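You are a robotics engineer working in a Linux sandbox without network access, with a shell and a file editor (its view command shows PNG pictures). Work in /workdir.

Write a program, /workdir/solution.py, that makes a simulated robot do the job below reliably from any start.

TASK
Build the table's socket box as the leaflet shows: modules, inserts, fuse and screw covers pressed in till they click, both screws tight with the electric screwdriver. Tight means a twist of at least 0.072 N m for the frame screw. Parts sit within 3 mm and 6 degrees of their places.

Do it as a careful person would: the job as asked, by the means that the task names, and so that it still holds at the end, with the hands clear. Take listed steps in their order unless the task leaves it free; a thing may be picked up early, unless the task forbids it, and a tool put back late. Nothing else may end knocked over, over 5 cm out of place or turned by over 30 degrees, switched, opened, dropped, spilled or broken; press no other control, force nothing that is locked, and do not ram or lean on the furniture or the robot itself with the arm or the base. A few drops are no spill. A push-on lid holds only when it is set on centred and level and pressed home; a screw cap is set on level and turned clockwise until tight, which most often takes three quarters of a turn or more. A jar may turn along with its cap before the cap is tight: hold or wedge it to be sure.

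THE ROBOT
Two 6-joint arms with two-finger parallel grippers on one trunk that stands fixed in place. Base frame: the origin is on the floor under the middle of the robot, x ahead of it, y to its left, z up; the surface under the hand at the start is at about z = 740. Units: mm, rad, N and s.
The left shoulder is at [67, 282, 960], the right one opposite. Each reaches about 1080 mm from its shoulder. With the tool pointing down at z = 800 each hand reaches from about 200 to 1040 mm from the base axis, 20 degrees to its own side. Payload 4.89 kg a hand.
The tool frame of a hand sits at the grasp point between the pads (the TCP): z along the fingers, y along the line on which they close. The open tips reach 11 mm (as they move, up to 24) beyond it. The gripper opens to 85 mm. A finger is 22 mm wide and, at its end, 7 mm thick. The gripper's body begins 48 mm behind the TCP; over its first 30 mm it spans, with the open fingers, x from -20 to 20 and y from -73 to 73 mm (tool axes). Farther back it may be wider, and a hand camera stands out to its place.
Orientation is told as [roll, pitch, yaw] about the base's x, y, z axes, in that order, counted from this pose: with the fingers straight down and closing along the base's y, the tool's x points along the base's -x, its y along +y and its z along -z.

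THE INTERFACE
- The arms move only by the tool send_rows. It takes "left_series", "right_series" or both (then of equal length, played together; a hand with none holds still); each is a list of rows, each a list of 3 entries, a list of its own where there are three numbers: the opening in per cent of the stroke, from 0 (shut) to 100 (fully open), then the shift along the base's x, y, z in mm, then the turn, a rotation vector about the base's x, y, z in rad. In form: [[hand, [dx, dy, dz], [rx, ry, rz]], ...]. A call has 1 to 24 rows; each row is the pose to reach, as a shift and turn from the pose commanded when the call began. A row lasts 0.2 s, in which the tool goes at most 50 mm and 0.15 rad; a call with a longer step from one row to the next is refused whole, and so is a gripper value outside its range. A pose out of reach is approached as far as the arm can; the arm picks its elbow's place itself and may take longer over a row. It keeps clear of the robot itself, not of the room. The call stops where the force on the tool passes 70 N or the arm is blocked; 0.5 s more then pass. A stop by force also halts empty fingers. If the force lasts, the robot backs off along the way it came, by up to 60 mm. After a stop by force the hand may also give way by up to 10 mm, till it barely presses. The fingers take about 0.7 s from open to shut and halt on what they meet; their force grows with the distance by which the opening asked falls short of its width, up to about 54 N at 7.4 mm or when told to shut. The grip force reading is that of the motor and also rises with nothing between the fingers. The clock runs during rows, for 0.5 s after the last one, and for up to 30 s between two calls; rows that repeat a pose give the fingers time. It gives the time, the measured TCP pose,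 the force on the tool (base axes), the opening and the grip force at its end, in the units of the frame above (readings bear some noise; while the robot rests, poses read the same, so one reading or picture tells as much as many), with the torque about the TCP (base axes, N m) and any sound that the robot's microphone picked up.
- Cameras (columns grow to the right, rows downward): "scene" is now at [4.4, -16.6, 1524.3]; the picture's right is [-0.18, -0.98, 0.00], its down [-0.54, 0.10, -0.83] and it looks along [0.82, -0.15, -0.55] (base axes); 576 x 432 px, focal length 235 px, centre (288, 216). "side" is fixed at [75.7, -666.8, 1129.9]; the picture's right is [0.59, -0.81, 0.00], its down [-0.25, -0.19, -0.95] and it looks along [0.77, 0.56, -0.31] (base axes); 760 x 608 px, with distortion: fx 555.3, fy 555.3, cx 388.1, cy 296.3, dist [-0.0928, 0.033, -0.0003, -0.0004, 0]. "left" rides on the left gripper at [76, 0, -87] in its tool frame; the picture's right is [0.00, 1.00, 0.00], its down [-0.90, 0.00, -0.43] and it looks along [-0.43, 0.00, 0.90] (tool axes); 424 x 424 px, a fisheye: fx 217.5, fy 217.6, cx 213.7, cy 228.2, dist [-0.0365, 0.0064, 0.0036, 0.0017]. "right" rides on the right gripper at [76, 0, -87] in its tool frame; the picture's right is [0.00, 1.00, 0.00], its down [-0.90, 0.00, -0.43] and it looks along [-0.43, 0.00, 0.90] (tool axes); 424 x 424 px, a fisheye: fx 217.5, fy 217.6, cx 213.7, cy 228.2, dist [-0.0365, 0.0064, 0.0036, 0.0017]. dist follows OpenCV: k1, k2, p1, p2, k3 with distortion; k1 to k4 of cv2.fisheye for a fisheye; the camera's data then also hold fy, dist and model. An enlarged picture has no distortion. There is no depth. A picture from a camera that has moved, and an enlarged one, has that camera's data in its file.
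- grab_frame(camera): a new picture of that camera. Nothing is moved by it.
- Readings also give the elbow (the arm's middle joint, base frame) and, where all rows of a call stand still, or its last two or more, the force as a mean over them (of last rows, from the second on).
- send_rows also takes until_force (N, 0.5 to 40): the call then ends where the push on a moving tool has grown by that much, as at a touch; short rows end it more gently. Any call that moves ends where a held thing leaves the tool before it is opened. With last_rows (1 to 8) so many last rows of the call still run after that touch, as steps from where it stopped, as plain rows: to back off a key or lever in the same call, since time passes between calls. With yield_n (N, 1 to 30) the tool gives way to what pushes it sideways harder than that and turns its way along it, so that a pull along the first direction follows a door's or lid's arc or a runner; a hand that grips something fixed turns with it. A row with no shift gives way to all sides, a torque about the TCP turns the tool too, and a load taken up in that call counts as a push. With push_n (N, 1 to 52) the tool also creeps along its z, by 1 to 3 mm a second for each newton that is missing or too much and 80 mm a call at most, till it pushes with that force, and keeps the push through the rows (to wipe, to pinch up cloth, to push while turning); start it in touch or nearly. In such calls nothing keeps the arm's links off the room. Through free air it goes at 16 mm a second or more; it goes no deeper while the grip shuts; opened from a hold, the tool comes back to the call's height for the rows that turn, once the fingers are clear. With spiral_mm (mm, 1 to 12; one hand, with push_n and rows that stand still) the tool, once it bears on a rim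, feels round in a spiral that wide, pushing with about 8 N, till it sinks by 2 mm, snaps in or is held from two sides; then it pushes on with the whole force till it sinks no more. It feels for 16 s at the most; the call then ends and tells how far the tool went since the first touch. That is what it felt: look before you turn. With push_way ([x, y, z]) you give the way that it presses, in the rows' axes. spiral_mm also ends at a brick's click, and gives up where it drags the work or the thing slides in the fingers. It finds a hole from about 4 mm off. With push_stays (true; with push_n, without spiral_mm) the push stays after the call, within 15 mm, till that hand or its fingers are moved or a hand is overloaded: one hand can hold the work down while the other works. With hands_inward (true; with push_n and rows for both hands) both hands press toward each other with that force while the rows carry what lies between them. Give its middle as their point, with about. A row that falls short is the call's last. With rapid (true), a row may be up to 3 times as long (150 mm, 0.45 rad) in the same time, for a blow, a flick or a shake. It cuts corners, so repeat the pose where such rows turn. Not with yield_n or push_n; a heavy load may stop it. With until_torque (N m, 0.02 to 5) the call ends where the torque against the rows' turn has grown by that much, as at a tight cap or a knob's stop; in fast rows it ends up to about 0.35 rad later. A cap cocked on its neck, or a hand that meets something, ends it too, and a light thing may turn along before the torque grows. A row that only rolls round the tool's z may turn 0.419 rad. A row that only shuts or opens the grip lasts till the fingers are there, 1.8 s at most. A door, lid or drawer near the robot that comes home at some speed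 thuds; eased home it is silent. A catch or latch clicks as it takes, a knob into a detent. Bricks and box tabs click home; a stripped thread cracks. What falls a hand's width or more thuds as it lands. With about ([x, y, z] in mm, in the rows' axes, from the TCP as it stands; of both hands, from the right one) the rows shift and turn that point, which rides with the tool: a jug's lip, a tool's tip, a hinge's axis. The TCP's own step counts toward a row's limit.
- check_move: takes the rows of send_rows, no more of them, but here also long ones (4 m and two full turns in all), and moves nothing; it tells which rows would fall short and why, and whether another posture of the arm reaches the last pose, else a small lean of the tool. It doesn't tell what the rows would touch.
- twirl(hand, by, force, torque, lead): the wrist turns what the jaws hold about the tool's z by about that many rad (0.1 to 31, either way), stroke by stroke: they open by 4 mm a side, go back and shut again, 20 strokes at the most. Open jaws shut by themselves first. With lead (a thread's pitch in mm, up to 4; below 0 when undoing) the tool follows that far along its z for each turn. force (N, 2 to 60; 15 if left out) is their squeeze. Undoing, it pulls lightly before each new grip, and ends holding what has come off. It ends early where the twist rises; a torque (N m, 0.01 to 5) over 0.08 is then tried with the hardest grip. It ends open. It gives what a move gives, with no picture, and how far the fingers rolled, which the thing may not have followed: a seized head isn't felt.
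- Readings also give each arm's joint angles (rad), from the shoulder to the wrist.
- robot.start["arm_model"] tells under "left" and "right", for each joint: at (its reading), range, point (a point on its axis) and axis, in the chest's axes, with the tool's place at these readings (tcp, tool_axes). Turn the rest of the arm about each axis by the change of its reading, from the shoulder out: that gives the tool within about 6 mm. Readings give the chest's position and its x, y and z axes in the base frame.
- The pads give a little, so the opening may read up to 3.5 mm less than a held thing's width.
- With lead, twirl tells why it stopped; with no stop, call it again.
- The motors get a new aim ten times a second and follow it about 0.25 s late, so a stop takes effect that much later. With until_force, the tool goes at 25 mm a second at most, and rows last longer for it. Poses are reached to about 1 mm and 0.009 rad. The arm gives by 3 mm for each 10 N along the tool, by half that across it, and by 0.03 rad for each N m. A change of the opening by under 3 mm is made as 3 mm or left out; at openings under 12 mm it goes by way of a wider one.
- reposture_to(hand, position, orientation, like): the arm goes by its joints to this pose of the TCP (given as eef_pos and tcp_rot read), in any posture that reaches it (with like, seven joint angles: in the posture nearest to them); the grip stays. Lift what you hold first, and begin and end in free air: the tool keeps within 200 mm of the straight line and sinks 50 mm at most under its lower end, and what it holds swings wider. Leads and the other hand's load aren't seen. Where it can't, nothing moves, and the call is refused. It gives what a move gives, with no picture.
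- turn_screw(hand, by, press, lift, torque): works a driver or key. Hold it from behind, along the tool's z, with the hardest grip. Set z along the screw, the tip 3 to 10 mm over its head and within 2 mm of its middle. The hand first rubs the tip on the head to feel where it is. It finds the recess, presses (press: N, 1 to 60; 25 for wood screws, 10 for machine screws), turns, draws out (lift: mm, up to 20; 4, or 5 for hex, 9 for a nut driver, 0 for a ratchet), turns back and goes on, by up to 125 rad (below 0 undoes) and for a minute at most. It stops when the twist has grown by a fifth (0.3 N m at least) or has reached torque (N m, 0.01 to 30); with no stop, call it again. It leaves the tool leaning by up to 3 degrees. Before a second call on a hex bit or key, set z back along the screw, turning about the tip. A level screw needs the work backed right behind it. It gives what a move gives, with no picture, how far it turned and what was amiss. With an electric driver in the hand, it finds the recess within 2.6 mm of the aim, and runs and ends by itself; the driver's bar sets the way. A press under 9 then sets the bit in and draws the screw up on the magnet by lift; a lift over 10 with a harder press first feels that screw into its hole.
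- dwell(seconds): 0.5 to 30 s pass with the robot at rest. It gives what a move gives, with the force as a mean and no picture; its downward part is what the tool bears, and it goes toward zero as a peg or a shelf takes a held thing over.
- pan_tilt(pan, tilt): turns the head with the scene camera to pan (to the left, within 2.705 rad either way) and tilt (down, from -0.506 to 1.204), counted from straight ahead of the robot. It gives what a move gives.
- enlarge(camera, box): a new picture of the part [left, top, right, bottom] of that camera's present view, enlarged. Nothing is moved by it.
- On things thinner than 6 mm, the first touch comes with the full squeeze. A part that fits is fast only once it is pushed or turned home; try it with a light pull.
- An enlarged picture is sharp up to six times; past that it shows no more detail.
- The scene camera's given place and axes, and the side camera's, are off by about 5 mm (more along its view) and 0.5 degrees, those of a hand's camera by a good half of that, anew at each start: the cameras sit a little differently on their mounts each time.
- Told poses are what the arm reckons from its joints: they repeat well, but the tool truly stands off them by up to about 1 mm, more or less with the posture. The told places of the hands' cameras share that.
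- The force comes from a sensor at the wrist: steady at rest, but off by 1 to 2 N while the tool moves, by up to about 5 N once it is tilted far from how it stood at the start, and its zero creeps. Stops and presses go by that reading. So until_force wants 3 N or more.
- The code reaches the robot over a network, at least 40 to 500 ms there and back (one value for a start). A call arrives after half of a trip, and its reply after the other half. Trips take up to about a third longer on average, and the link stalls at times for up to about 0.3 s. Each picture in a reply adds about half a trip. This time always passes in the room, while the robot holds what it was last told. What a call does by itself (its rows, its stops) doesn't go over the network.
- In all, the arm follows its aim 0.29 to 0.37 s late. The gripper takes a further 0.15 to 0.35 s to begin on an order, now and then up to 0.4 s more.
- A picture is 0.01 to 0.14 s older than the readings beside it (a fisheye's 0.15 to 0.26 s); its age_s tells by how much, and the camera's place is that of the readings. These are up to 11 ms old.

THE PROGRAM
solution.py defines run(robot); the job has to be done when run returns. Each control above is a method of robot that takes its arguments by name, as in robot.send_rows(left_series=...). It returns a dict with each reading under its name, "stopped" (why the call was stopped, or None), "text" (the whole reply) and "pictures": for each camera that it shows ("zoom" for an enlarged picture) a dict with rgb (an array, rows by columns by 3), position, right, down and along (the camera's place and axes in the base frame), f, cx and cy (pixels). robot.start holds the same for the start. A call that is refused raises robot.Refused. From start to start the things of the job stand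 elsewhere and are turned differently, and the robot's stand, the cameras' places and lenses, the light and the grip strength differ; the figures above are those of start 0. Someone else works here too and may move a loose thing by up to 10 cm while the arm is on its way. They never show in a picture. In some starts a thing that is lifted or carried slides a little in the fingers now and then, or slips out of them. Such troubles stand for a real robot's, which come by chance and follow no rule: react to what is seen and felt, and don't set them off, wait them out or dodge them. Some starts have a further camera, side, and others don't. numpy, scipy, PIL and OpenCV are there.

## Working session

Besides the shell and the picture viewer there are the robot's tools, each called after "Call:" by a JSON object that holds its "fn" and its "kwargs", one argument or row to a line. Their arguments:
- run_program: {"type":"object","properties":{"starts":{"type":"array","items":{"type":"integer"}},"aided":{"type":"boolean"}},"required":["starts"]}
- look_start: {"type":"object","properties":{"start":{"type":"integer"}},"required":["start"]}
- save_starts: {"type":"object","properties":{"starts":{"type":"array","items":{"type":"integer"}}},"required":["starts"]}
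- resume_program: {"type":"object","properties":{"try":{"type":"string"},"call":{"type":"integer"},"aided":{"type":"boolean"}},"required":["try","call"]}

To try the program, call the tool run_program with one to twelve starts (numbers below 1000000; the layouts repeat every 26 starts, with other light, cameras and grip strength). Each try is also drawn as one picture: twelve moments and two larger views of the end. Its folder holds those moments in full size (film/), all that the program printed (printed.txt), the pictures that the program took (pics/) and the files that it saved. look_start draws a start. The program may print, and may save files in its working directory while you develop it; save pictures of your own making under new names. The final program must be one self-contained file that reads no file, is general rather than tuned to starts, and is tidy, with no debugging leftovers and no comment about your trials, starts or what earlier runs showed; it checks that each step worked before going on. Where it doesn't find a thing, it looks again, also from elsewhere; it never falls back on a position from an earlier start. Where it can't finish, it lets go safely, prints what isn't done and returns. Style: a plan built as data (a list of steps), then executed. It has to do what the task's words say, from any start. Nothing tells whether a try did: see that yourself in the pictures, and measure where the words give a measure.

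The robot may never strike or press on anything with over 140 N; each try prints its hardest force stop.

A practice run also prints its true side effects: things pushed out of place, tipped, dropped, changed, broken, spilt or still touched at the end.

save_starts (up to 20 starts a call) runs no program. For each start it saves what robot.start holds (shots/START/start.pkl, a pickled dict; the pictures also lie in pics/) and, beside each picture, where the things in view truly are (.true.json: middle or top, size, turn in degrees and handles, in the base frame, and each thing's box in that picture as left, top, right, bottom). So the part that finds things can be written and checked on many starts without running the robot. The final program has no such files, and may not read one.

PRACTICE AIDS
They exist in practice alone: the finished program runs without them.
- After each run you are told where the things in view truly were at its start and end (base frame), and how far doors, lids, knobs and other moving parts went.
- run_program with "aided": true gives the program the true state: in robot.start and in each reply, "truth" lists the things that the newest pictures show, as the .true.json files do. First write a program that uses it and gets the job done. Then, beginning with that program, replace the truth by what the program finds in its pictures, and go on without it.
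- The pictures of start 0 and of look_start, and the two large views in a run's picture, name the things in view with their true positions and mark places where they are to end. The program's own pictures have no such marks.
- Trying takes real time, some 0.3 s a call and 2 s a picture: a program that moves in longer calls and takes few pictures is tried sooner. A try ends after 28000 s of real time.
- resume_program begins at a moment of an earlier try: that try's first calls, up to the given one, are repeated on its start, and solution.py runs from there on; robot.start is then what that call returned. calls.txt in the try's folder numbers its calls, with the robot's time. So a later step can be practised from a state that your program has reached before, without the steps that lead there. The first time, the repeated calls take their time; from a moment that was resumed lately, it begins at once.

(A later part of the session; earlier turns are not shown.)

```bash
cd /workdir; wc -l src/*; grep -n "unprop" -r src; cat src/70_skills*
```

```text
    71 src/05_dev.py
    93 src/10_geometry.py
   238 src/20_robot.py
   212 src/30_shapes.py
   294 src/35_parts.py
   490 src/40_vision.py
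   101 src/50_motion.py
   283 src/55_bench.py
   246 src/60_grasp.py
   538 src/70_skills.py
    81 src/80_plan.py
  2647 total
src/70_skills.py:133:def unprop(bench, frame):
src/70_skills.py:163:                unprop(bench, thing)


# ----------------------------------------------------------------------------
# Handling: taking things, setting them down and lining them up
# ----------------------------------------------------------------------------

HOVER = 6.0     # how high a part waits over its place while the camera lines it up


def highest(boxes):
    return boxes.corners()[..., 2].max()


def grips(opening, width):
    """Whether the fingers have shut on something of this width."""
    return abs(opening + 0.3 - width) < 1.2 + 0.02 * width


def photos_of(arm, thing, point, radius):
    """Pictures of a thing at the hand: of what lies round this point of it, or if it is large, of all that shows."""
    if thing.kind.shape.size < 100:
        return [arm.photo(point_of(thing.place, point), radius)]
    return [arm.photo(point_of(arm.tool, (x, 0, 25)), 70) for x in (0, 85)]


def take(bench, thing, move):
    """Takes the thing in the planned grasp and lifts it clear."""
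    arm, grasp, shape = bench.arms[move.side], move.grasp, thing.kind.shape
    thing.put(move.source, thing.base)
    tool = thing.place @ grasp.tools
    thing.tried.append(tool)
    hover = highest(bench.whole(thing).boxes.moved(thing.place)) + HOVER - balls_floor(tool, grasp_balls(grasp.widths))
    bench.spread(arm, grasp.widths + SPARE)
    bench.travel(arm, shifted(tool, hover * Z))
    bench.confirm(thing, photos_of(arm, thing, shape.middle, shape.size / 2 + 8))
    tool = thing.place @ grasp.tools
    arm.reach(shifted(tool, hover * Z))
    floor = balls_floor(tool, hand_balls(grasp.widths + SPARE)) - TABLE
    met = arm.touch(hover + (floor + 6) * (floor < 5), force=4)
    note(f"  take: touched {met and round(met + floor - tool[2, 3], 1)} floor {floor:.1f} force {arm.force.round(0)}", 2)
    if floor < 5 and met and abs(met + floor - tool[2, 3]) < 2:     # so near the table, its touch tells the height best
        thing.put(shifted(thing.place, (met + floor - tool[2, 3]) * Z))
        arm.reach(thing.place @ grasp.tools)
    elif met or floor < 5:
        thing.upset = True
        raise Trouble(f"the fingers did not get down to the {thing.name}")
    width = arm.grip(0)
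    note(f"  take: width {width:.1f} force {arm.force.round(0)} seat {(inverse(arm.tool) @ thing.place - inverse(grasp.tools))[:3, 3].round(1)}", 2)
    if not (grips(width, grasp.widths) or move.rough and width > 2):
        thing.upset = True
        arm.grip(grasp.widths + SPARE)
        raise Trouble(f"the fingers missed the {thing.name}")
    lift = 10 + (thing.kind.sink if thing.base else 0)
    thing.base, thing.seat, thing.lodged, thing.ground, arm.held = arm, inverse(grasp.tools), False, TABLE, thing
    arm.rise(lift, 5)


def see_held(bench, arm, pictures):
    """Finds how the held thing sits between the fingers, in which it may have slid."""
    thing = arm.held
    shape, views, before = bench.whole(thing), [View(picture, bench.boxes(thing)) for picture in pictures], thing.place
    place, support = locate_held(shape, before, views)
    note(f"  #{shot(f'held {thing.name} {support:.2f}', views[-1], shape, before, place)} held {support:.2f} {((place - before)[:3, 3] @ arm.tool[:3, :3]).round(1)} {np.degrees(turn_vector(place[:3, :3] @ before[:3, :3].T) @ arm.tool[:3, 1]):.1f} {true_of(arm, thing, place)}", 1 + (support > thing.kind.seen + 0.1 and gap(place, before)[0] < 1.5))
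    if support < thing.kind.seen - 0.15:
        raise Trouble(f"the {thing.name} does not show between the fingers")
    thing.put(place, arm)


def let_go(bench, arm, base=None):
    thing, balls = arm.held, grasp_balls(round(arm.opening))
    thing.put(thing.place, base)
    arm.held = None
    arm.grip(arm.opening + SPARE)
    arm.rise(highest(bench.whole(thing).boxes.moved(thing.place)) + 2 * HOVER - balls_floor(arm.tool, balls))


def set_down(bench, arm, target):
    """Stands the held thing on the table."""
    thing, over, shape = arm.held, shifted(target, 10 * Z), arm.held.kind.shape
    bench.travel(arm, over @ inverse(thing.seat))
    with suppress(Trouble):
        see_held(bench, arm, photos_of(arm, thing, shape.middle, shape.size / 2 + 10))
    arm.reach(over @ inverse(thing.seat), 5)
    touched = arm.feel(balls_floor(arm.tool, hand_balls(round(arm.opening))) - TABLE + 6, 1.2)
    note(f"  set down {touched} {thing.place[2, 3] - target[2, 3]:.1f}", 2)
    if not touched:
        raise Trouble(f"the {thing.name} did not come down on the table")
    let_go(bench, arm)
    thing.put(thing.kind.rested(thing.place))


def shove(bench, thing):
    """Pushes a thing that lies too near others out into the open, with the shut fingers; False if none gets behind it."""
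    boxes, balls, body = bench.boxes(thing), hand_balls(0), thing.kind.shape.boxes.moved(thing.place).points(8)
    middle, slack, best = body.mean(0), 3 + 3 * thing.upset, (np.inf, None)
    for way in heading(np.radians(np.arange(0, 360, 15))):
        path = np.arange(0, 200, 10)[:, None] * way
        passing = boxes.distance(body + path[:, None]).min(1)
        path = path[np.minimum.accumulate(passing) > min(passing[0], 3) - 1.5]
        room = (np.minimum(boxes.distance(middle + path + 20 * Z), bench.top.inland(middle + path))
                - 20 * remoteness(thing, shifted(thing.place, path)))
        steps = np.argmax(room - 0.15 * path @ way - 999 * (path @ way < 15))
        axes = leanings()[np.abs(np.sin(2 * np.arccos((leanings()[:, :, 1] @ way).clip(-1, 1)))) < 0.1]
        hands = balls[:, :3] @ axes.swapaxes(1, 2)
        floors = (hands[..., 2] - balls[:, 3]).min(1)
        low = hands[..., 2] - balls[:, 3] - floors[:, None] < body[:, 2].max() - TABLE
        back = np.where(low, hands @ way + balls[:, 3], -99).max(1) + ((middle - body) @ way).max() + slack
        aside = np.cross(way, Z)
        tools = pose(middle * (1, 1, 0) + (TABLE + 1.5 - floors)[:, None] * Z - back[:, None] * way
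                     - (tip_length(0) * axes[:, :, 2] @ aside)[:, None] * aside, axes)
        for side in SIDES if steps > 1 else ():
            costs = pose_costs(side, shifted(tools, path[:steps + 1, None]), balls, boxes).max(0)
            costs += (0.15 * path[steps] @ way - room[steps]) / 20
            best = min(best, (costs.min(), (side, tools[costs.argmin()], path[steps])), key=lambda pair: pair[0])
    if best[1] is None:
        return False
    side, tool, shift = best[1]
    note(f"shove {thing.name} {side} {shift.round(0)} cost {best[0]:.2f}")
    arm, hover = bench.arms[side], body[:, 2].max() - TABLE + HOVER
    bench.spread(arm, 0)
    bench.travel(arm, shifted(tool, hover * Z))
    if arm.touch(hover + 8, force=4) is None or arm.tool[2, 3] > tool[2, 3] + 1:
        raise Trouble(f"the fingers did not get down beside the {thing.name}")
    arm.rise(1)
    arm.line(shifted(arm.aim, shift + slack * unit(shift)), 5, until_force=10)
    thing.put(shifted(thing.place, (arm.tool - tool)[:3, 3] * (1, 1, 0) - slack * unit(shift)))
    thing.upset, thing.last = True, None
    arm.reach(shifted(arm.aim, -3 * unit(shift)))
    arm.rise(hover + HOVER)
    return True


def unprop(bench, frame):
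    """Lets down a frame that leans on the housing: the finger tips in a mains socket draw that away from it."""
    housing, socket = bench["housing"], bench["mains 2"]
    way = np.sign((housing.place - frame.place)[:3, 3] @ housing.place[:3, 1]) * housing.place[:3, 1]
    arm, tool = finger_on(bench, socket, socket.kind.tops[0] + 2 * Z)
    bench.spread(arm, 0)
    bench.travel(arm, shifted(tool, 25 * Z))
    if not arm.feel(25):
        arm.line(shifted(arm.aim, 55 * way), 4, until_force=15)
        arm.reach(shifted(arm.aim, -6 * way))
    arm.rise(40)
    housing.lose()
    frame.lose()
    bench.survey()


def fetch(bench, thing, seat, base=None):
    """Gets the thing into a hand that can bring it to this seat on the base, or on the table.

    Gives that arm, and the seat as it is best turned for it.
    """
    if isinstance(thing.base, Arm):
        return thing.base, seat
    for attempt in range(6):
        known, goal = thing.base is not None or bench.inspect(thing), seat if base is None else base.place @ seat
        halt = thing.upset and attempt == 0 and (thing.lodged or thing.place[2, 2] < 0.9)     # to see it better in the open
        move = (known and (plan_move(bench, thing, goal, 0, halt) or plan_move(bench, thing, goal, FALL))
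                or (known or thing.ground > TABLE) and plan_tow(bench, thing))
        if not move:
            if thing.name == "frame" and thing.lodged:
                unprop(bench, thing)
            elif not shove(bench, thing):
                make_room(bench, thing)
            continue
        note(f"{thing.name}: {describe(move)}")
        arm = bench.arms[move.side]
        take(bench, thing, move)
        if move.arrives:
            return arm, seat @ inverse(goal) @ move.target
        set_down(bench, arm, move.target)
        thing.upset |= move.rough
    raise Trouble(f"the {thing.name} can't be brought to its place")


def relocate(bench, thing, limit=900, kept=Boxes()):
    """Sets the thing down in a roomy place within this stretch, clear of what is kept; False if that can't be done.

    Small things make way for a large one.
    """
    shape, ways = thing.kind.shape, laid_along(thing, thing.kind.rests[:1], np.arange(-2, 3) * 0.1)
    small = [other for other in bench.movable() if other.kind.shape.size < 100 < shape.size]
    places, room = free_places(bench.top, thing.kind, ways, bench.boxes(thing, *small) + kept)
    crowding = [shape.boxes.distance(point_of(inverse(places), other.place[:3, 3])) < other.kind.shape.size / 2 + 15
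                for other in small]
    spare = limit - stretch_for(thing, places)
    unfit = (room < 10) | (spare < 15) | (thing.name == "housing") & (np.abs(places[..., 1, 3]) > 150)    # both arms work on it
    costs = (np.maximum(70 - spare, 0) + 2 * np.maximum(35 - room, 0) + np.where(unfit, np.inf, 0)
             + 40 * sum(crowding) + 0.3 * np.linalg.norm((places - thing.place)[..., :3, 3], axis=-1))
    best = np.unravel_index(costs.argmin(), costs.shape)
    note(f"relocate {thing.name} {stretch_for(thing, thing.place):.0f} > {stretch_for(thing, places[best]):.0f} at {places[best][:2, 3]} cost {costs.min():.0f} {[other.name for other, where in zip(small, crowding) if where[best]]}")
    possible = np.isfinite(costs[best]) and all(relocate(bench, other, kept=shape.boxes.moved(places[best]))
                                                for other, where in zip(small, crowding) if where[best])
    if not (possible and plan_move(bench, thing, places[best])):
        return False
    set_down(bench, *fetch(bench, thing, places[best]))
    return True


def make_room(bench, thing):
    """Takes away the nearest thing that keeps the hands from this one."""
    body = thing.kind.shape.boxes.moved(thing.place)
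    distances = {other: other.kind.shape.boxes.moved(other.place).distance(body.points()).min()
                 for other in bench.movable() if other is not thing}
    near = [other for other in sorted(distances, key=distances.get) if distances[other] < 50]
    if not any(relocate(bench, other, kept=body.grown(40)) for other in near):
        thing.upset = True
        raise Trouble(f"no hand gets at the {thing.name}")


def bring_near(bench, thing, limit):
    """Stands the thing upright where no arm has to stretch farther than the limit for it, unless it stands so."""
    if not bench.inspect(thing) or stretch_for(thing, thing.place) > limit or thing.place[2, 2] < 0.9:
        relocate(bench, thing, limit)
        if not bench.inspect(thing) or thing.place[2, 2] < 0.9:
            raise Trouble(f"the {thing.name} does not stand upright")


def choose_place(bench, housing):
    bring_near(bench, housing, 965)


def line_up(bench, arm, base, seat):
    """Holds the thing at this seat on the base, by what the hand's camera shows of both."""
    thing, root, shape = arm.held, base.root, arm.held.kind.shape
    bench.travel(arm, base.place @ seat @ inverse(thing.seat))
    for _ in range(4):
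        pictures = photos_of(arm, thing, -thing.kind.height(UPRIGHT) * Z, shape.size / 2 + 22)
        see_held(bench, arm, pictures)
        if np.mean(View(pictures[0], bench.boxes(thing)).tells(shape, thing.place) or 1) < thing.kind.told:
            thing.upset = True
            raise Trouble(f"the {thing.name} is held the wrong way round")
        bench.confirm(root, pictures, 4.0)
        if base is not root:
            sights = [(View(pictures[0], bench.boxes(base)), bench.whole(base))]
            place, _ = fit(sights, base.place, firmness(Z, 0.3, 0.5 / base.kind.shape.size, 0.05, 0.001), (5, 3, 2))
            note(f"  base {_:.2f} {(place - base.place)[:3, 3].round(1)}", 2)
            base.put(place, base.base)
        distance, angle = gap(base.place @ seat, thing.place)
        note(f"  line up {(base.place @ seat - thing.place)[:3, 3].round(2)} {angle:.3f}", 2)
        arm.reach(base.place @ seat @ inverse(thing.seat))
        if distance < 1.5 and angle < 0.02:
            return


def aim_bit(bench, arm, base, seat):
    """Holds the driver at this seat on the base. Its body hides the bit from the hand's camera,
    so a touch beside the place tells the bit's height, and the head's camera the rest."""
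    driver, root, ground, target = arm.held, base.root, base.base or base, base.place @ seat
    aside = math.copysign(13, (inverse(ground.place) @ target)[0, 3]) * ground.place[:3, 0]
    bench.travel(arm, shifted(target, aside + HOVER * Z) @ inverse(driver.seat))
    if arm.touch(35) is None:
        raise Trouble(f"the bit does not meet the {ground.name}")
    error = highest(ground.kind.shape.boxes) - (inverse(ground.place) @ driver.place)[2, 3]
    note(f"  bit height {error:.1f}")
    driver.put(shifted(driver.place, error * Z), arm)
    arm.reach(shifted(target, aside) @ inverse(driver.seat))
    arm.reach(target @ inverse(driver.seat))
    picture = bench.head.photo(target[:3, 3] + 20 * Z, arm)
    view = View(picture, bench.boxes(root))
    place, score = locate(bench.whole(root), root.place, [view], 24, 0.02, lift=0.1)
    note(f"  #{shot(f'head {root.name} {score:.2f}', view, bench.whole(root), root.place, place)} head {root.name} {score:.2f} {(place - root.place)[:3, 3].round(1)}", 1 + (score > 0.6))
    picture.place = shifted(picture.place, (target - place @ inverse(root.place) @ target)[:3, 3])
    place, support = locate(driver.kind.shape, driver.place, [View(picture)], 10, 0, lift=0.1)
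    note(f"  #{shot(f'head driver {support:.2f}', View(picture), driver.kind.shape, driver.place, place)} head driver {support:.2f} {(place - driver.place)[:3, 3].round(1)} {(1000 * turn_vector(place[:3, :3] @ driver.place[:3, :3].T)).round(0)}", 1)
    if min(score, support) > 0.5:       # else the arm is in the view, and the bit has to feel its way
        driver.put(shifted(driver.place, (place - driver.place)[:3, 3]), arm)
        arm.reach(target @ inverse(driver.seat))


def find_hole(bench, arm, stand, seat):
    """Dips the driver's bit into the hole in its stand, trying spot after spot round this seat."""
    aim_bit(bench, arm, stand, seat)
    start = arm.aim
    for nudge in sorted(grid([X, Y], 10, 5), key=lambda nudge: np.linalg.norm(nudge * (1, 1.3, 0))):
        arm.reach(shifted(start, nudge))
        met = arm.touch(HOVER + 4)
        note(f"  hole {nudge[:2]} {met and round(start[2, 3] - HOVER - met, 1)}")
        if met is None or met < start[2, 3] - HOVER - 2.5:
            return
    raise Trouble("the bit does not find the hole in its stand")


# ----------------------------------------------------------------------------
# Assembling: putting parts in, pressing them home and driving the screws
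# ----------------------------------------------------------------------------

def put_in(bench, thing, base, seat):
    """Puts the thing into its place on the base, as far as it goes lightly."""
    kind = thing.kind
    if thing.base is base and not thing.lodged:
        return
    thing.upset |= thing.lodged
    arm, seat = fetch(bench, thing, shifted(seat, (kind.sink - kind.guided) * Z), base)
    seat = shifted(seat, (kind.guided - kind.sink) * Z)
    (find_hole if thing.name == "driver" else line_up)(bench, arm, base, shifted(seat, (kind.sink + HOVER) * Z))

    def sunk():
        return kind.sink - (inverse(base.place @ seat) @ thing.place)[2, 3]

    depths = np.arange(1, kind.sink - sunk() + 2, 0.5)
    room = clearance(arm.side, shifted(arm.tool, -depths[:, None] * Z), grasp_balls(round(arm.opening)), bench.boxes(thing))
    deepest = sunk() + depths[np.argmax(np.append(room, 0) < 1) - 1]
    arm.heard = ""
    arm.feel(deepest - sunk())
    note(f"  in: touched {bool(arm.stopped)} sunk {sunk():.1f} of {deepest:.1f} force {arm.force.round(0)} {arm.heard}")
    if kind.springs and sunk() < 0:     # of so shallow a hole, the rim is better felt than seen
        base.root.put(shifted(base.root.place, min(-sunk(), 2.5) * Z))
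    for feeling in ({}, {"spiral_mm": 3}, {"spiral_mm": 6}):
        before = -np.inf
        while before + 1 < sunk() < kind.sure + 1 and "snap" not in arm.heard:
            before = sunk()
            was = arm.tool  # dev
            arm.push(8, **feeling)
            note(f"  push {feeling.get('spiral_mm', 0)}: sunk {sunk():.1f} moved {(arm.tool - was)[:3, 3].round(1)} {(arm.stopped or '')[30:60]} {arm.heard}")
    entered = kind.sure < sunk() < kind.sink + 6
    if kind.springs:
        for force in itertools.takewhile(lambda _: "snap" not in arm.heard, (20, 30, 40)):
            arm.push(force)
            note(f"  push hard {force}: sunk {sunk():.1f} {arm.force} {arm.heard}")
        arm.push(3)     # takes the load off again
    thing.clicked = "snap" in arm.heard
    if not (entered or thing.clicked):
        raise Trouble(f"the {thing.name} does not go in")
    standing = shifted(seat, (kind.sink - sunk()) * Z)
    base.root.put(shifted(base.root.place, (thing.place - base.place @ standing)[:3, 3] * (1, 1, 0)))
    let_go(bench, arm, base)
    thing.seat = standing if kind.tops else seat


def finger_on(bench, thing, point):
    """An arm and its pose for pressing with the finger tips on this point of the thing."""
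    balls, axes = hand_balls(thing.kind.pressing), thing.place[:3, :3] @ leanings()
    tips = balls[:28, :3] @ axes.swapaxes(1, 2)
    low = tips[..., 2] < tips[..., 2].min(1, keepdims=True) + 0.5
    touch = (tips * low[..., None]).sum(1) / low.sum(1)[:, None] - 1.5 * Z
    tools = pose(point_of(thing.place, point) - touch, axes)
    square = np.abs(leanings()[:, :2, 1]).max(1) > 0.99
    costs = {arm: pose_costs(side, shifted(tools, 2.5 * Z), balls, bench.boxes(), 2) + np.where(square, 0, np.inf)
             + 0.1 * (arm.aim[0, 3] < 500) + 0.05 * np.abs(Posture(side, tools).roll - Posture(side, arm.aim).roll)
             for side, arm in bench.arms.items()}
    arm = min(costs, key=lambda arm: costs[arm].min())
    if not np.isfinite(costs[arm].min()):
        raise Trouble(f"no finger gets to the {thing.name}")
    return arm, tools[costs[arm].argmin()]


def press(bench, thing, seat):
    """Presses the thing home with the finger tips, ever harder, till it clicks or is down."""
    kind, standing = thing.kind, thing.seat[2, 3] - seat[2, 3]
    home = shifted(thing.seat, -standing * Z)
    for point in kind.tops:
        thing.seat = home
        arm, tool = finger_on(bench, thing, point)
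        thing.seat = shifted(home, standing * Z)
        over = highest(kind.shape.boxes) - point[2] + kind.sink + HOVER
        bench.spread(arm, kind.pressing)
        bench.travel(arm, shifted(tool, over * Z))
        arm.heard = ""
        touched = arm.feel(over + 6)
        height, force = arm.tool[2, 3] - tool[2, 3], 0  # dev
        first = height  # dev
        height = arm.tool[2, 3] - tool[2, 3]
        for force in (20, 30, 40, 52) if touched and height < max(standing, 0) + 4 else ():
            arm.push(force)
            height = arm.tool[2, 3] - tool[2, 3]
            thing.clicked |= "snap" in arm.heard
            if height < 1.5 and (thing.clicked or not kind.clicks):
                break
        note(f"  press {arm.side} lean {np.degrees(np.arccos(min(1, -tool[2, 2]))):.0f}: first {first:.1f}, at {touched and force} N {height:.1f} {arm.force.round(0)} {arm.heard}")
        arm.reach(shifted(tool, over * Z))
        if not touched:
            thing.lose()
            raise Trouble(f"the {thing.name} is not in its place")
        if height > 2.2 or kind.clicks and not thing.clicked:
            thing.seat, thing.lodged, thing.upset = shifted(home, height / len(kind.tops) * Z), height > kind.sink / 2, False
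            raise Trouble(f"the {thing.name} does not go home")
    thing.seat = home


def fit_in(bench, thing, base, seat):
    put_in(bench, thing, base, seat)
    press(bench, thing, seat)


def nip(bench, insert):
    """Takes an insert that lies loose in a pocket by its top edge, with the finger tips on the carrier's face.

    Gives the arm, and how far the insert stood out of the pocket.
    """
    carrier, options = insert.base, []
    spot, rim = insert.seat[:3, 3] * (1, 1, 0), carrier.kind.tops[0]
    for side, hold, sign in itertools.product(SIDES, insert.kind.holds[:2], (1, -1)):
        seat = pose(spot + rim + tip_length(hold.width) * Z, tool_axes(sign * hold.closing, -Z))
        cost = pose_costs(side, shifted(carrier.place @ seat, 3 * Z)[None], grasp_balls(hold.width), bench.boxes(insert))[0]
        options.append((cost + 0.2 * hold.closing[0] + 0.2 * (bench.arms[side].aim[0, 3] < 500), side, hold.width, seat))
    cost, side, width, seat = min(options, key=lambda option: option[0])
    if not np.isfinite(cost):
        raise Trouble(f"no hand gets at the {insert.name}")
    arm, over = bench.arms[side], max(insert.seat[2, 3] + insert.kind.tops[0][2] - rim[2], CATCH) + HOVER
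    bench.spread(arm, 0)
    bench.travel(arm, shifted(carrier.place @ seat, over * Z))
    insert.seat = pose(spot + rim + CATCH * Z - insert.kind.tops[0], insert.seat[:3, :3])
    bench.confirm(carrier, photos_of(arm, carrier, rim, 40))
    for _ in range(3):
        levels = []
        for opening in (0, width + 5):
            arm.reach(shifted(carrier.place @ seat, over * Z))
            arm.grip(opening)
            levels.append((arm.touch(over + 5, 1.0) or np.nan) - tip_length(arm.opening))
        height, over = levels[0] - levels[1], CATCH + HOVER
        note(f"  nip {side} w{width} stands {height:.2f} face {levels[1] - point_of(carrier.place, rim)[2]:.1f}")
        if not height > 1.5:
            insert.lose()
            raise Trouble(f"the {insert.name} is not in the {carrier.name}")
        if grips(arm.grip(0), width):
            insert.put(arm.tool @ inverse(seat) @ shifted(insert.seat, (height - CATCH) * Z), arm)
            arm.held = insert
            if arm.line(shifted(arm.aim, (insert.kind.sink + HOVER) * Z), 4) and grips(arm.opening, width):
                return arm, height
            insert.base, insert.seat, arm.held = carrier, pose(spot + rim + CATCH * Z - insert.kind.tops[0]), None
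            arm.grip(width + 5)
    raise Trouble(f"the {insert.name} does not come out of the {carrier.name}")


def find_left_pocket(bench, carrier):
    """Tells the carrier's pockets apart, which look alike: an insert comes to rest higher in its own, on the catch."""
    insert = bench[LEFT_INSERTS[carrier.name]]
    if insert.base is not carrier:
        bring_near(bench, carrier, 905)
    put_in(bench, insert, carrier, pose((-POCKET_X, 0, 12)))
    arm, height = nip(bench, insert)
    carrier.put(carrier.place @ carrier.kind.alike()[int(height < CATCH)])
    carrier.keyed = 0.2 < abs(height - CATCH) < 1.5
    set_down(bench, arm, nearest_stop(bench, arm))
    if not carrier.keyed:
        raise Trouble(f"the pockets of the {carrier.name} can't be told apart")


def fit_carrier(bench, carrier, base, seat):
    if not carrier.keyed:
        find_left_pocket(bench, carrier)
    fit_in(bench, carrier, base, seat)


def driver_over(screw):
    """The driver's poses over the screw's head, at every heading."""
    return pose(point_of(screw.place, (SCREW_TOP + HOVER) * Z)) @ screw.kind.alike()


def take_driver(bench, driver):
    """Takes the driver from its stand, in a grasp with which the arm gets to both screws."""
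    grasps, boxes = grasps_of(driver.kind), bench.boxes(driver)
    stages = [driver.place[None], shifted(driver.place, driver.kind.sink * Z)[None]]
    stages += [driver_over(bench[name]) for name in ("screw 1", "screw 2")]
    costs = {side: 4 * grasps.costs + repeats(driver, driver.place @ grasps.tools)
             + sum(grasp_costs(side, places, grasps, boxes).min(0) for places in stages) for side in SIDES}
    side = min(costs, key=lambda side: costs[side].min())
    if not np.isfinite(costs[side].min()):
        raise Trouble("no arm gets both to the driver and to the screws")
    move = Move(side, grasps[costs[side].argmin()], driver.place, driver.place, True, costs[side].min())
    note(f"driver: {describe(move)}")
    take(bench, driver, move)


def draw_out(arm, free_force, free_torque):
    """Lifts the bit out of a screw. The twist that is left clamps it there, so the hand yields to that while it pulls lightly."""
    lowest = arm.tool[2, 3]
    for k in range(30):
        pull, twist = (free_force - arm.force)[2], (arm.torque - free_torque)[2]
        note(f"    draw {arm.tool[2, 3] - lowest:.1f} pull {pull:.1f} twist {twist:.2f}", 2)
        if arm.tool[2, 3] > lowest + RECESS and pull < 2.5:
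            return
        lift, spin = np.clip(0.45 * (4.5 + k / 10 - pull), -1, 5), np.clip(0.025 * twist, -0.008, 0.008)
        arm.line(twisted(arm.aim, np.concatenate([lift * Z, spin * Z]), arm.aim[:3, 3]))
    raise Trouble("the bit sticks in the screw")


def tighten(bench, screw, base, seat):
    """Presses the driver's bit into the screw. That starts the motor, and its clutch clicks once the screw is tight."""
    driver = bench["driver"]
    put_in(bench, screw, base, shifted(seat, THREAD * Z))       # in case that it has fallen out
    if not isinstance(driver.base, Arm):
        take_driver(bench, driver)
    arm, places = driver.base, driver_over(screw)
    tools = places @ inverse(driver.seat)
    costs = (pose_costs(arm.side, tools, grasp_balls(round(arm.opening)), bench.boxes(driver))
             + 0.1 * np.abs(Posture(arm.side, tools).roll - Posture(arm.side, arm.aim).roll))
    hover = inverse(screw.place) @ places[costs.argmin()]
    aim_bit(bench, arm, screw, hover)
    spots = grid([X, Y], 10, 0.5)       # where the recess may be; the head's camera tells least about the way ahead
    odds = prior = np.exp(-((spots / (4, 2.5, 1)) ** 2).sum(1) / 2) + 0.005
    for _ in range(14):
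        nudge = max(spots, key=lambda spot: odds @ (np.linalg.norm(spots - spot, axis=1) < 2.05))
        over = shifted(screw.place @ hover, nudge)
        arm.reach(over @ inverse(driver.seat))
        arm.heard, free = "", (arm.force, arm.torque)
        arm.touch(HOVER + 13, 0.8)
        offset = driver.place[:3, 3] - point_of(screw.place, SCREW_TOP * Z)
        away, depth = np.linalg.norm((spots - offset)[:, :2], axis=1), -offset[2]
        for _ in range(5 if 1 < depth < 7.3 else 0):
            arm.push(12, rows=8)
            if "click" in arm.heard:
                break
        height = driver.place[2, 3] - point_of(base.place @ seat, (SCREW_TOP - RECESS) * Z)[2]
        note(f"  tighten nudge {nudge[:2]} at {offset[:2].round(1)} depth {depth:.1f} height {height:.1f} {arm.heard} {arm.force}")
        odds = odds * np.where(away > 4.3 if depth > 3.5 else (away > 1.8) & (away < 6), 1, 0.04)
        if depth < -1.2:        # the driver has slid down between the fingers
            driver.put(shifted(driver.place, depth * Z), arm)
            odds = prior
        draw_out(arm, *free)
        arm.reach(over @ inverse(driver.seat))
        if "click" in arm.heard and abs(height) < 2.5:
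            screw.seat = shifted(screw.seat, (seat - screw.seat)[2, 3] * Z)
            return
        if depth > 11:
            screw.lose()
            raise Trouble(f"the {screw.name} is not in its hole")
    raise Trouble(f"the {screw.name} does not tighten")


def empty_hand(bench, arm):
    """Lifts the hand out of a trouble, and puts down what it still holds."""
    for rank in range(4):
        thing = arm.held
        if thing and arm.grip(0) < min(hold.width for hold in thing.kind.holds) / 2:
            arm.held = None
            thing.lose()
        with suppress(Trouble):
            arm.rise(30 if arm.tool[2, 3] < TABLE + 150 else 0)
            if arm.held is bench["driver"]:
                put_in(bench, arm.held, bench["stand"], DRIVER_SEAT)
            elif arm.held:
                set_down(bench, arm, nearest_stop(bench, arm, rank))
        if not arm.held:
            return
    raise Trouble(f"the {arm.held.name} can't be put down")
```

```bash
cd /workdir; cat src/55_bench*
```

```text
# ----------------------------------------------------------------------------
# The bench: what is known about the things, and how to go and look at them
# ----------------------------------------------------------------------------

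THINGS = ["leaflet", "stand", "driver", "housing", "frame", "block", "switch", "mains 1", "mains 2",
          "charger", "grey carrier", "beige carrier", "inlet", "grommet", "fuse", "blue insert",
          "yellow insert", "purple insert", "green insert", "cover 1", "cover 2", "screw 1", "screw 2"]
DRIVER_SEAT = pose([0, 0, 82.5 - BIT])
LOOKING_DISTANCE = 165.0
BOUNCE = 120.0      # how far a small part may go if it falls out of the hand


class Thing:
    """One thing on the table. Once it sits in another, or in a hand, it goes where that one goes."""

    def __init__(self, name):
        self.name, self.kind = name, KINDS[name.rstrip(" 12")]
        self.base, self.seat = None, None
        self.keyed = False      # whether it must keep its heading, although it looks the same either way
        self.clicked = False
        self.ground = TABLE     # the height of what it lies on
        self.lodged = False     # whether it is caught on the rim of its place
        self.upset = False      # whether it is in doubt how it lies
        self.last = None        # its pose when it got lost
        self.tried = []         # the tool poses in which it has been taken, or missed

    @property
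    def place(self):
        return self.seat if self.base is None else self.base.place @ self.seat

    @property
    def root(self):
        return self if self.base is None else self.base.root

    @property
    def known(self):
        return self.seat is not None and (not isinstance(self.base, Thing) or self.base.known)

    def alike(self):
        return self.kind.alike()[:1 if self.keyed else None]

    def put(self, place, base=None):
        self.base, self.seat = base, place if base is None else inverse(base.place) @ place

    def lose(self):
        self.last, self.upset, self.keyed, self.lodged, self.ground = self.place, True, False, False, TABLE
        self.put(None)

    def is_on(self, other):
        return self is other or isinstance(self.base, Thing) and self.base.is_on(other)


class Bench:
    def __init__(self, robot):
        self.arms = {side: Arm(robot, side) for side in SIDES}
        self.head = Head(robot)
        self.things = {name: Thing(name) for name in THINGS}
        self.top = None

    def __getitem__(self, name):
        return self.things[name]

    def movable(self):
        """The known parts that lie on the table."""
        return [thing for thing in self.things.values() if thing.kind.holds and thing.base is None and thing.seat is not None]

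    def boxes(self, *without):
        """The bulk of all known things but these, and what sits on them."""
        known = [thing for thing in self.things.values() if thing.known and not any(map(thing.is_on, without))]
        return sum((thing.kind.shape.boxes.moved(thing.place) for thing in known), Boxes())

    def whole(self, thing):
        """The thing's shape together with all that sits on it."""
        shape = Shape(thing.kind.shape.spacing).add(thing.kind.shape, pose())
        shape.tells = thing.kind.shape.tells
        for other in self.things.values():
            if other.base is thing:
                shape.add(self.whole(other), other.seat)
        return shape

    def travel(self, arm, goal):
        """Takes the hand to the goal through free air; the other arm keeps out of the way."""
        for other in self.arms.values():
            if other is not arm:
                self.park(other)
        self._go(arm, goal)

    def spread(self, arm, opening):
        """Opens or shuts the empty hand, where there is room for that."""
        balls = np.vstack([hand_balls(round(arm.opening)), hand_balls(opening)])
        if abs(arm.opening - opening) > 1:
            if clearance(arm.side, arm.aim[None], balls, self.boxes())[0] < 3:
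                self.park(arm)
            arm.grip(opening)

    def park(self, arm):
        self._go(arm, pose([460, -450 * SIDES[arm.side], 1050], DOWN))

    def bare_way(self, thing, goal):
        """Two points by which a small thing is carried to the goal over bare table, so that a slip does least harm."""
        if thing.kind.shape.size > 100:
            return ()
        ground = np.dstack([*np.meshgrid(np.arange(480, 1240, 8), np.arange(-760, 760, 8), indexing="ij"), np.full((95, 190), TABLE + 5)])
        reach = thing.kind.shape.size / 3 + 25
        housing = self["housing"].kind.shape.boxes.moved(self["housing"].place)
        risk = 1 + sum(weight * (1 - room).clip(0, 1) for weight, room in (
            (6, self.boxes(thing).distance(ground) / reach), (12, housing.distance(ground) / reach),
            (8, self.top.inland(ground) / reach), (4, self.top.inland(ground) / BOUNCE)))
        points = np.vstack([thing.place[:2, 3], goal[:2], ground[18:58:4, 20:172:4, :2].reshape(-1, 2)])
        cells, legs = (points - ground[0, 0, :2])[:, ::-1] / 8, np.linalg.norm(points - points[:, None], axis=-1)
        costs = legs * sum(look_up(risk[None], 0, share * cells + (1 - share) * cells[:, None])
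                           for share in np.linspace(0.02, 0.98, 25))
        total = costs[0, :, None] + costs + costs[:, 1]
        return points[[k for k in np.unravel_index(total.argmin(), total.shape) if k > 1]]

    def _go(self, arm, goal):
        distance, angle = gap(goal, arm.aim)
        if distance < 1 and angle < 0.01:
            return
        balls, boxes = hand_balls(round(arm.opening)), self.boxes(arm.held)
        if arm.held:
            load = apply(arm.held.seat, self.whole(arm.held).boxes.points())
            balls = np.vstack([balls, np.pad(load, ((0, 0), (0, 1)))])
        vias = self.bare_way(arm.held, point_of(goal, arm.held.seat[:3, 3])) if arm.held and distance > 60 else ()
        rows = route(arm.side, arm.aim, goal, balls, boxes, arm.held is not None, vias)
        if rows is None:
            raise Trouble(f"the {arm.side} arm finds no free way")
        near = sum(distance < 45 and angle < 0.01 for distance, angle in (gap(row, goal) for row in rows[1:]))
        near *= balls_floor(goal, balls) < TABLE + 70       # low down, it may meet a thing that has been moved
        if not (arm.send(rows[:len(rows) - near]) and arm.send(rows[len(rows) - near:], until_force=9)):
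            raise Trouble(f"the {arm.side} arm did not get through ({arm.stopped})")
        if gap(arm.tool, goal)[0] > 2.5:
            arm.reach(goal)

    def _overview(self, offset):
        """Pictures of the whole table from above; the cameras are set up on the way."""
        pictures = []
        for side, arm in self.arms.items():
            stations = [(770, 0.0, 715, y) for y in (520, 312, 104)] + [(900, 0.25, 955, y) for y in (104, 312, 520)]
            taken, ready = [], arm.table is not None
            self.spread(arm, STROKE)
            for x, lean, target, y in stations:
                y = offset - y * SIDES[side]
                self.travel(arm, pose([x - abs(offset) / 2, y, 1035], turn(-lean * Y) @ DOWN))
                ready = ready or calibrate(arm)
                taken.append(arm.photo(np.array([target, y, TABLE + 10]), 165))
            arm.table = np.median([picture.rgb[120:300:4, 120:300:4] for picture in taken], (0, 1, 2)) + 3
            for picture in taken:
                picture.table, picture.place = arm.table, arm.camera(picture.tool)
            pictures += taken
        return pictures

    def _find(self, thing, pictures):
        """Looks for a thing all over the table. One that has fallen may also have come to rest on another."""
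        kind, shape, boxes = thing.kind, self.whole(thing), self.boxes()
        top = TopView(pictures, boxes)
        place, score = top.find(kind, shape, kind.rests * thing.upset)
        note(f"found {thing.name} {score:.2f} {place is not None and place[:3, 3].round()}") if score < 0.6 or thing.upset else None
        thing.put(place)
        if thing.last is not None and thing.name == "frame" and score < 0.75:
            place, support = top.find_askew(kind, thing.last)
            note(f"found askew {support:.2f} {place[:3, 3].round()} {place[2, :3].round(2)}")
            if support > kind.seen and place[2, 3] > TABLE + 9:
                thing.put(place, self["housing"])
                thing.lodged, thing.upset = True, False
        elif thing.upset and shape.size < 35:
            place, aloft = TopView(pictures, self.boxes(*self.movable())).find(kind, shape, kind.rests, TABLE + 48)
            note(f"found aloft {aloft:.2f} {place is not None and place[:3, 3].round()}")
            if aloft > score:
                column = place[:3, 3] * (1, 1, 0) + np.arange(TABLE + 20, TABLE + 70)[:, None] * Z
                solid = column[boxes.distance(column) < 3]
                if len(solid):
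                    thing.ground = solid[-1, 2] - 2.5
                    thing.put(kind.rested(place, thing.ground))

    def survey(self, offset=0.0):
        """Finds every loose thing: where it was, or if that is in doubt, anywhere on the table."""
        pictures = self._overview(offset)
        self.top = TopView(pictures, Boxes())
        loose = [thing for thing in self.things.values() if thing.base is None or thing.lodged and thing.upset]
        for thing in loose:
            if thing.seat is not None:
                place, score = locate_in(pictures, self.boxes(thing), self.whole(thing), thing.place,
                                         min(thing.kind.swing(thing.place), 0.1))
                thing.put(place)
                if score < thing.kind.seen or thing.upset:
                    thing.lose()
        for thing in loose:
            if thing.name == "driver" and thing.seat is None:
                stand = self["stand"]
                stand.put(stand.place @ stand.kind.alike()[int(stand.place[1, 0] > 0)])
                thing.put(stand.place @ DRIVER_SEAT, stand)
            elif thing.seat is None:
                self._find(thing, pictures)
        for picture in pictures:
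            picture.cache.clear()

    def viewpoint(self, thing, points, directions):
        """An arm, its pose and one of the points to see the thing at, as nearly as can be from its direction."""
        boxes, others, best = self.boxes(), self.boxes(thing), (np.inf, None)
        for (side, arm), angle in itertools.product(self.arms.items(), (0.4, 0.15)):
            sight = np.array([-math.sin(angle), 0, math.cos(angle)])
            for point, direction in zip(points, directions):
                eyes = point - LOOKING_DISTANCE * leanings() @ sight
                tools = pose(eyes - leanings() @ arm.mount[:3, 3], leanings())
                costs = (np.arccos((unit(eyes - point) @ direction).clip(-1, 1)) + 0.1 * (arm.aim[0, 3] < 500)
                         + 0.03 * np.abs(Posture(side, tools).roll - Posture(side, arm.aim).roll)
                         + 0.1 * np.arccos(-tools[:, 2, 2].clip(-1, 1)) + 0.3 * ~Posture(side, shifted(tools, 50 * Z)).ok)
                order = [k for k in np.argsort(costs) if costs[k] < best[0]]
                free = clearance(side, tools[order], hand_balls(STROKE), boxes) > 12
                corners, close = point + 5 * np.array([X, -X, Y, -Y]) + 2 * Z, others.near(point, LOOKING_DISTANCE)
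                for k in itertools.compress(order, free):
                    cost = costs[k] + close.hide(corners, eyes[k]).mean()
                    best = min(best, (cost, (arm, tools[k], point)), key=lambda pair: pair[0])
        if best[1] is None:
            raise Trouble(f"there is no place to see the {thing.name} from")
        return best[1]

    def look_at(self, thing, points, directions, margin):
        """Views of the thing from close by, from the handiest of these directions."""
        arm, tool, point = self.viewpoint(thing, points, directions)
        self.travel(arm, tool)
        shape = thing.kind.shape
        points = [point_of(thing.place, shape.middle)] if shape.size < 100 else [point, *apply(thing.place, [-150 * X, 150 * X])]
        self.looking = arm  # dev
        return [View(arm.photo(point, min(shape.size / 2 + margin, 90)), self.boxes(thing)) for point in points]

    def inspect(self, thing):
        """Takes a close look at a loose thing: just where it lies, and which way round. In doubt, it looks from all sides.

        False if it is there, but lies in none of its usual ways, as when it leans on something.
        """
        if thing.seat is None:
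            raise Trouble(f"the {thing.name} is not in sight")
        kind, shape = thing.kind, self.whole(thing)
        thing.put(kind.rested(thing.place, thing.ground))
        middle, before = point_of(thing.place, shape.middle), thing.place if thing.last is None else thing.last
        tells = [(point_of(thing.place, point), unit(thing.place[:3, :3] @ normal + Z))
                 for point, normal, _ in kind.shape.tells[:2] if thing.place[2, :3] @ normal > -0.5]
        views = self.look_at(thing, *zip(*(tells or [(middle, Z)])), 10)
        place, score, lead = recognise(kind, shape, [thing.place], views, 6, before)
        note(f"  #{shot(f'inspect {thing.name} {score:.2f}', views[0], shape, thing.place, place)} inspect {thing.name} {score:.2f} lead {lead:.1f} {(place - thing.place)[:3, 3].round(1)} {true_of(self.looking, thing, place)}", 2)
        if thing.upset or lead < 1.2 or score < kind.seen + 0.2 * (len(kind.rests) > 1):
            way = thing.place[:3, np.abs(thing.place[2, :3]).argmin()]
            for side in (way, np.cross(way, Z), -way, np.cross(Z, way)):
                with suppress(Trouble):
                    views += self.look_at(thing, [middle], [unit(side + Z)], 24)
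            guesses = kind.laid(thing.place, kind.rests, thing.ground)
            place, score, lead = recognise(kind, shape, guesses, views, 24, before, 1.5 * (not thing.upset))
            note(f"  #{[shot(f'round {thing.name} {score:.2f}', view, shape, thing.place, place) for view in views[1:]][0]} round {thing.name} {score:.2f} lead {lead:.1f} {(place - thing.place)[:3, 3].round(1)} {true_of(self.looking, thing, place)}")
            if score < kind.seen + 0.05:
                if thing.upset and thing.last is not None and score > 0.3:
                    return False
                thing.lose()
                raise Trouble(f"the {thing.name} is not where it was")
        thing.put(kind.rested(place, thing.ground))
        thing.upset, thing.last = lead < 1.2, None
        return True

    def confirm(self, thing, pictures, reach=5.0):
        """Corrects the place of a thing that isn't held by these pictures, if it shows in them."""
        def within(reach, swing):
            return locate(shape, thing.place, views, reach, min(thing.kind.swing(thing.place), swing))

        if thing.base is None:
            thing.put(thing.kind.rested(thing.place, thing.ground))
        shape, views = self.whole(thing), [View(picture, self.boxes(thing)) for picture in pictures]
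        if sum(len(view.outline(shape, thing.place)[0]) for view in views) < 25:
            return
        place, score = within(reach, 0.1)
        jump = shape.size < 100 and gap(place, thing.place)[0] > 2.5        # a glint or a shadow may have misled it
        for reach, swing, margin in ((1.5, 0.03, -0.08 * jump), (20, 0.3, 0.1)):
            if score < thing.kind.seen + 0.2 or margin < 0:
                other = within(reach, swing)
                place, score = other if other[1] > score + margin else (place, score)
        if shape.size > 100:
            place = settle(shape, place, thing.place[2, 3], views)
        note(f"  #{shot(f'confirm {thing.name} {score:.2f}', views[0], shape, thing.place, place)} confirm {thing.name} {score:.2f} {(place - thing.place)[:3, 3].round(1)}", 1 + (score > thing.kind.seen + 0.1))
        if score < thing.kind.seen:
            raise Trouble(f"the {thing.name} is not where it was")
        thing.put(place, thing.base)
```

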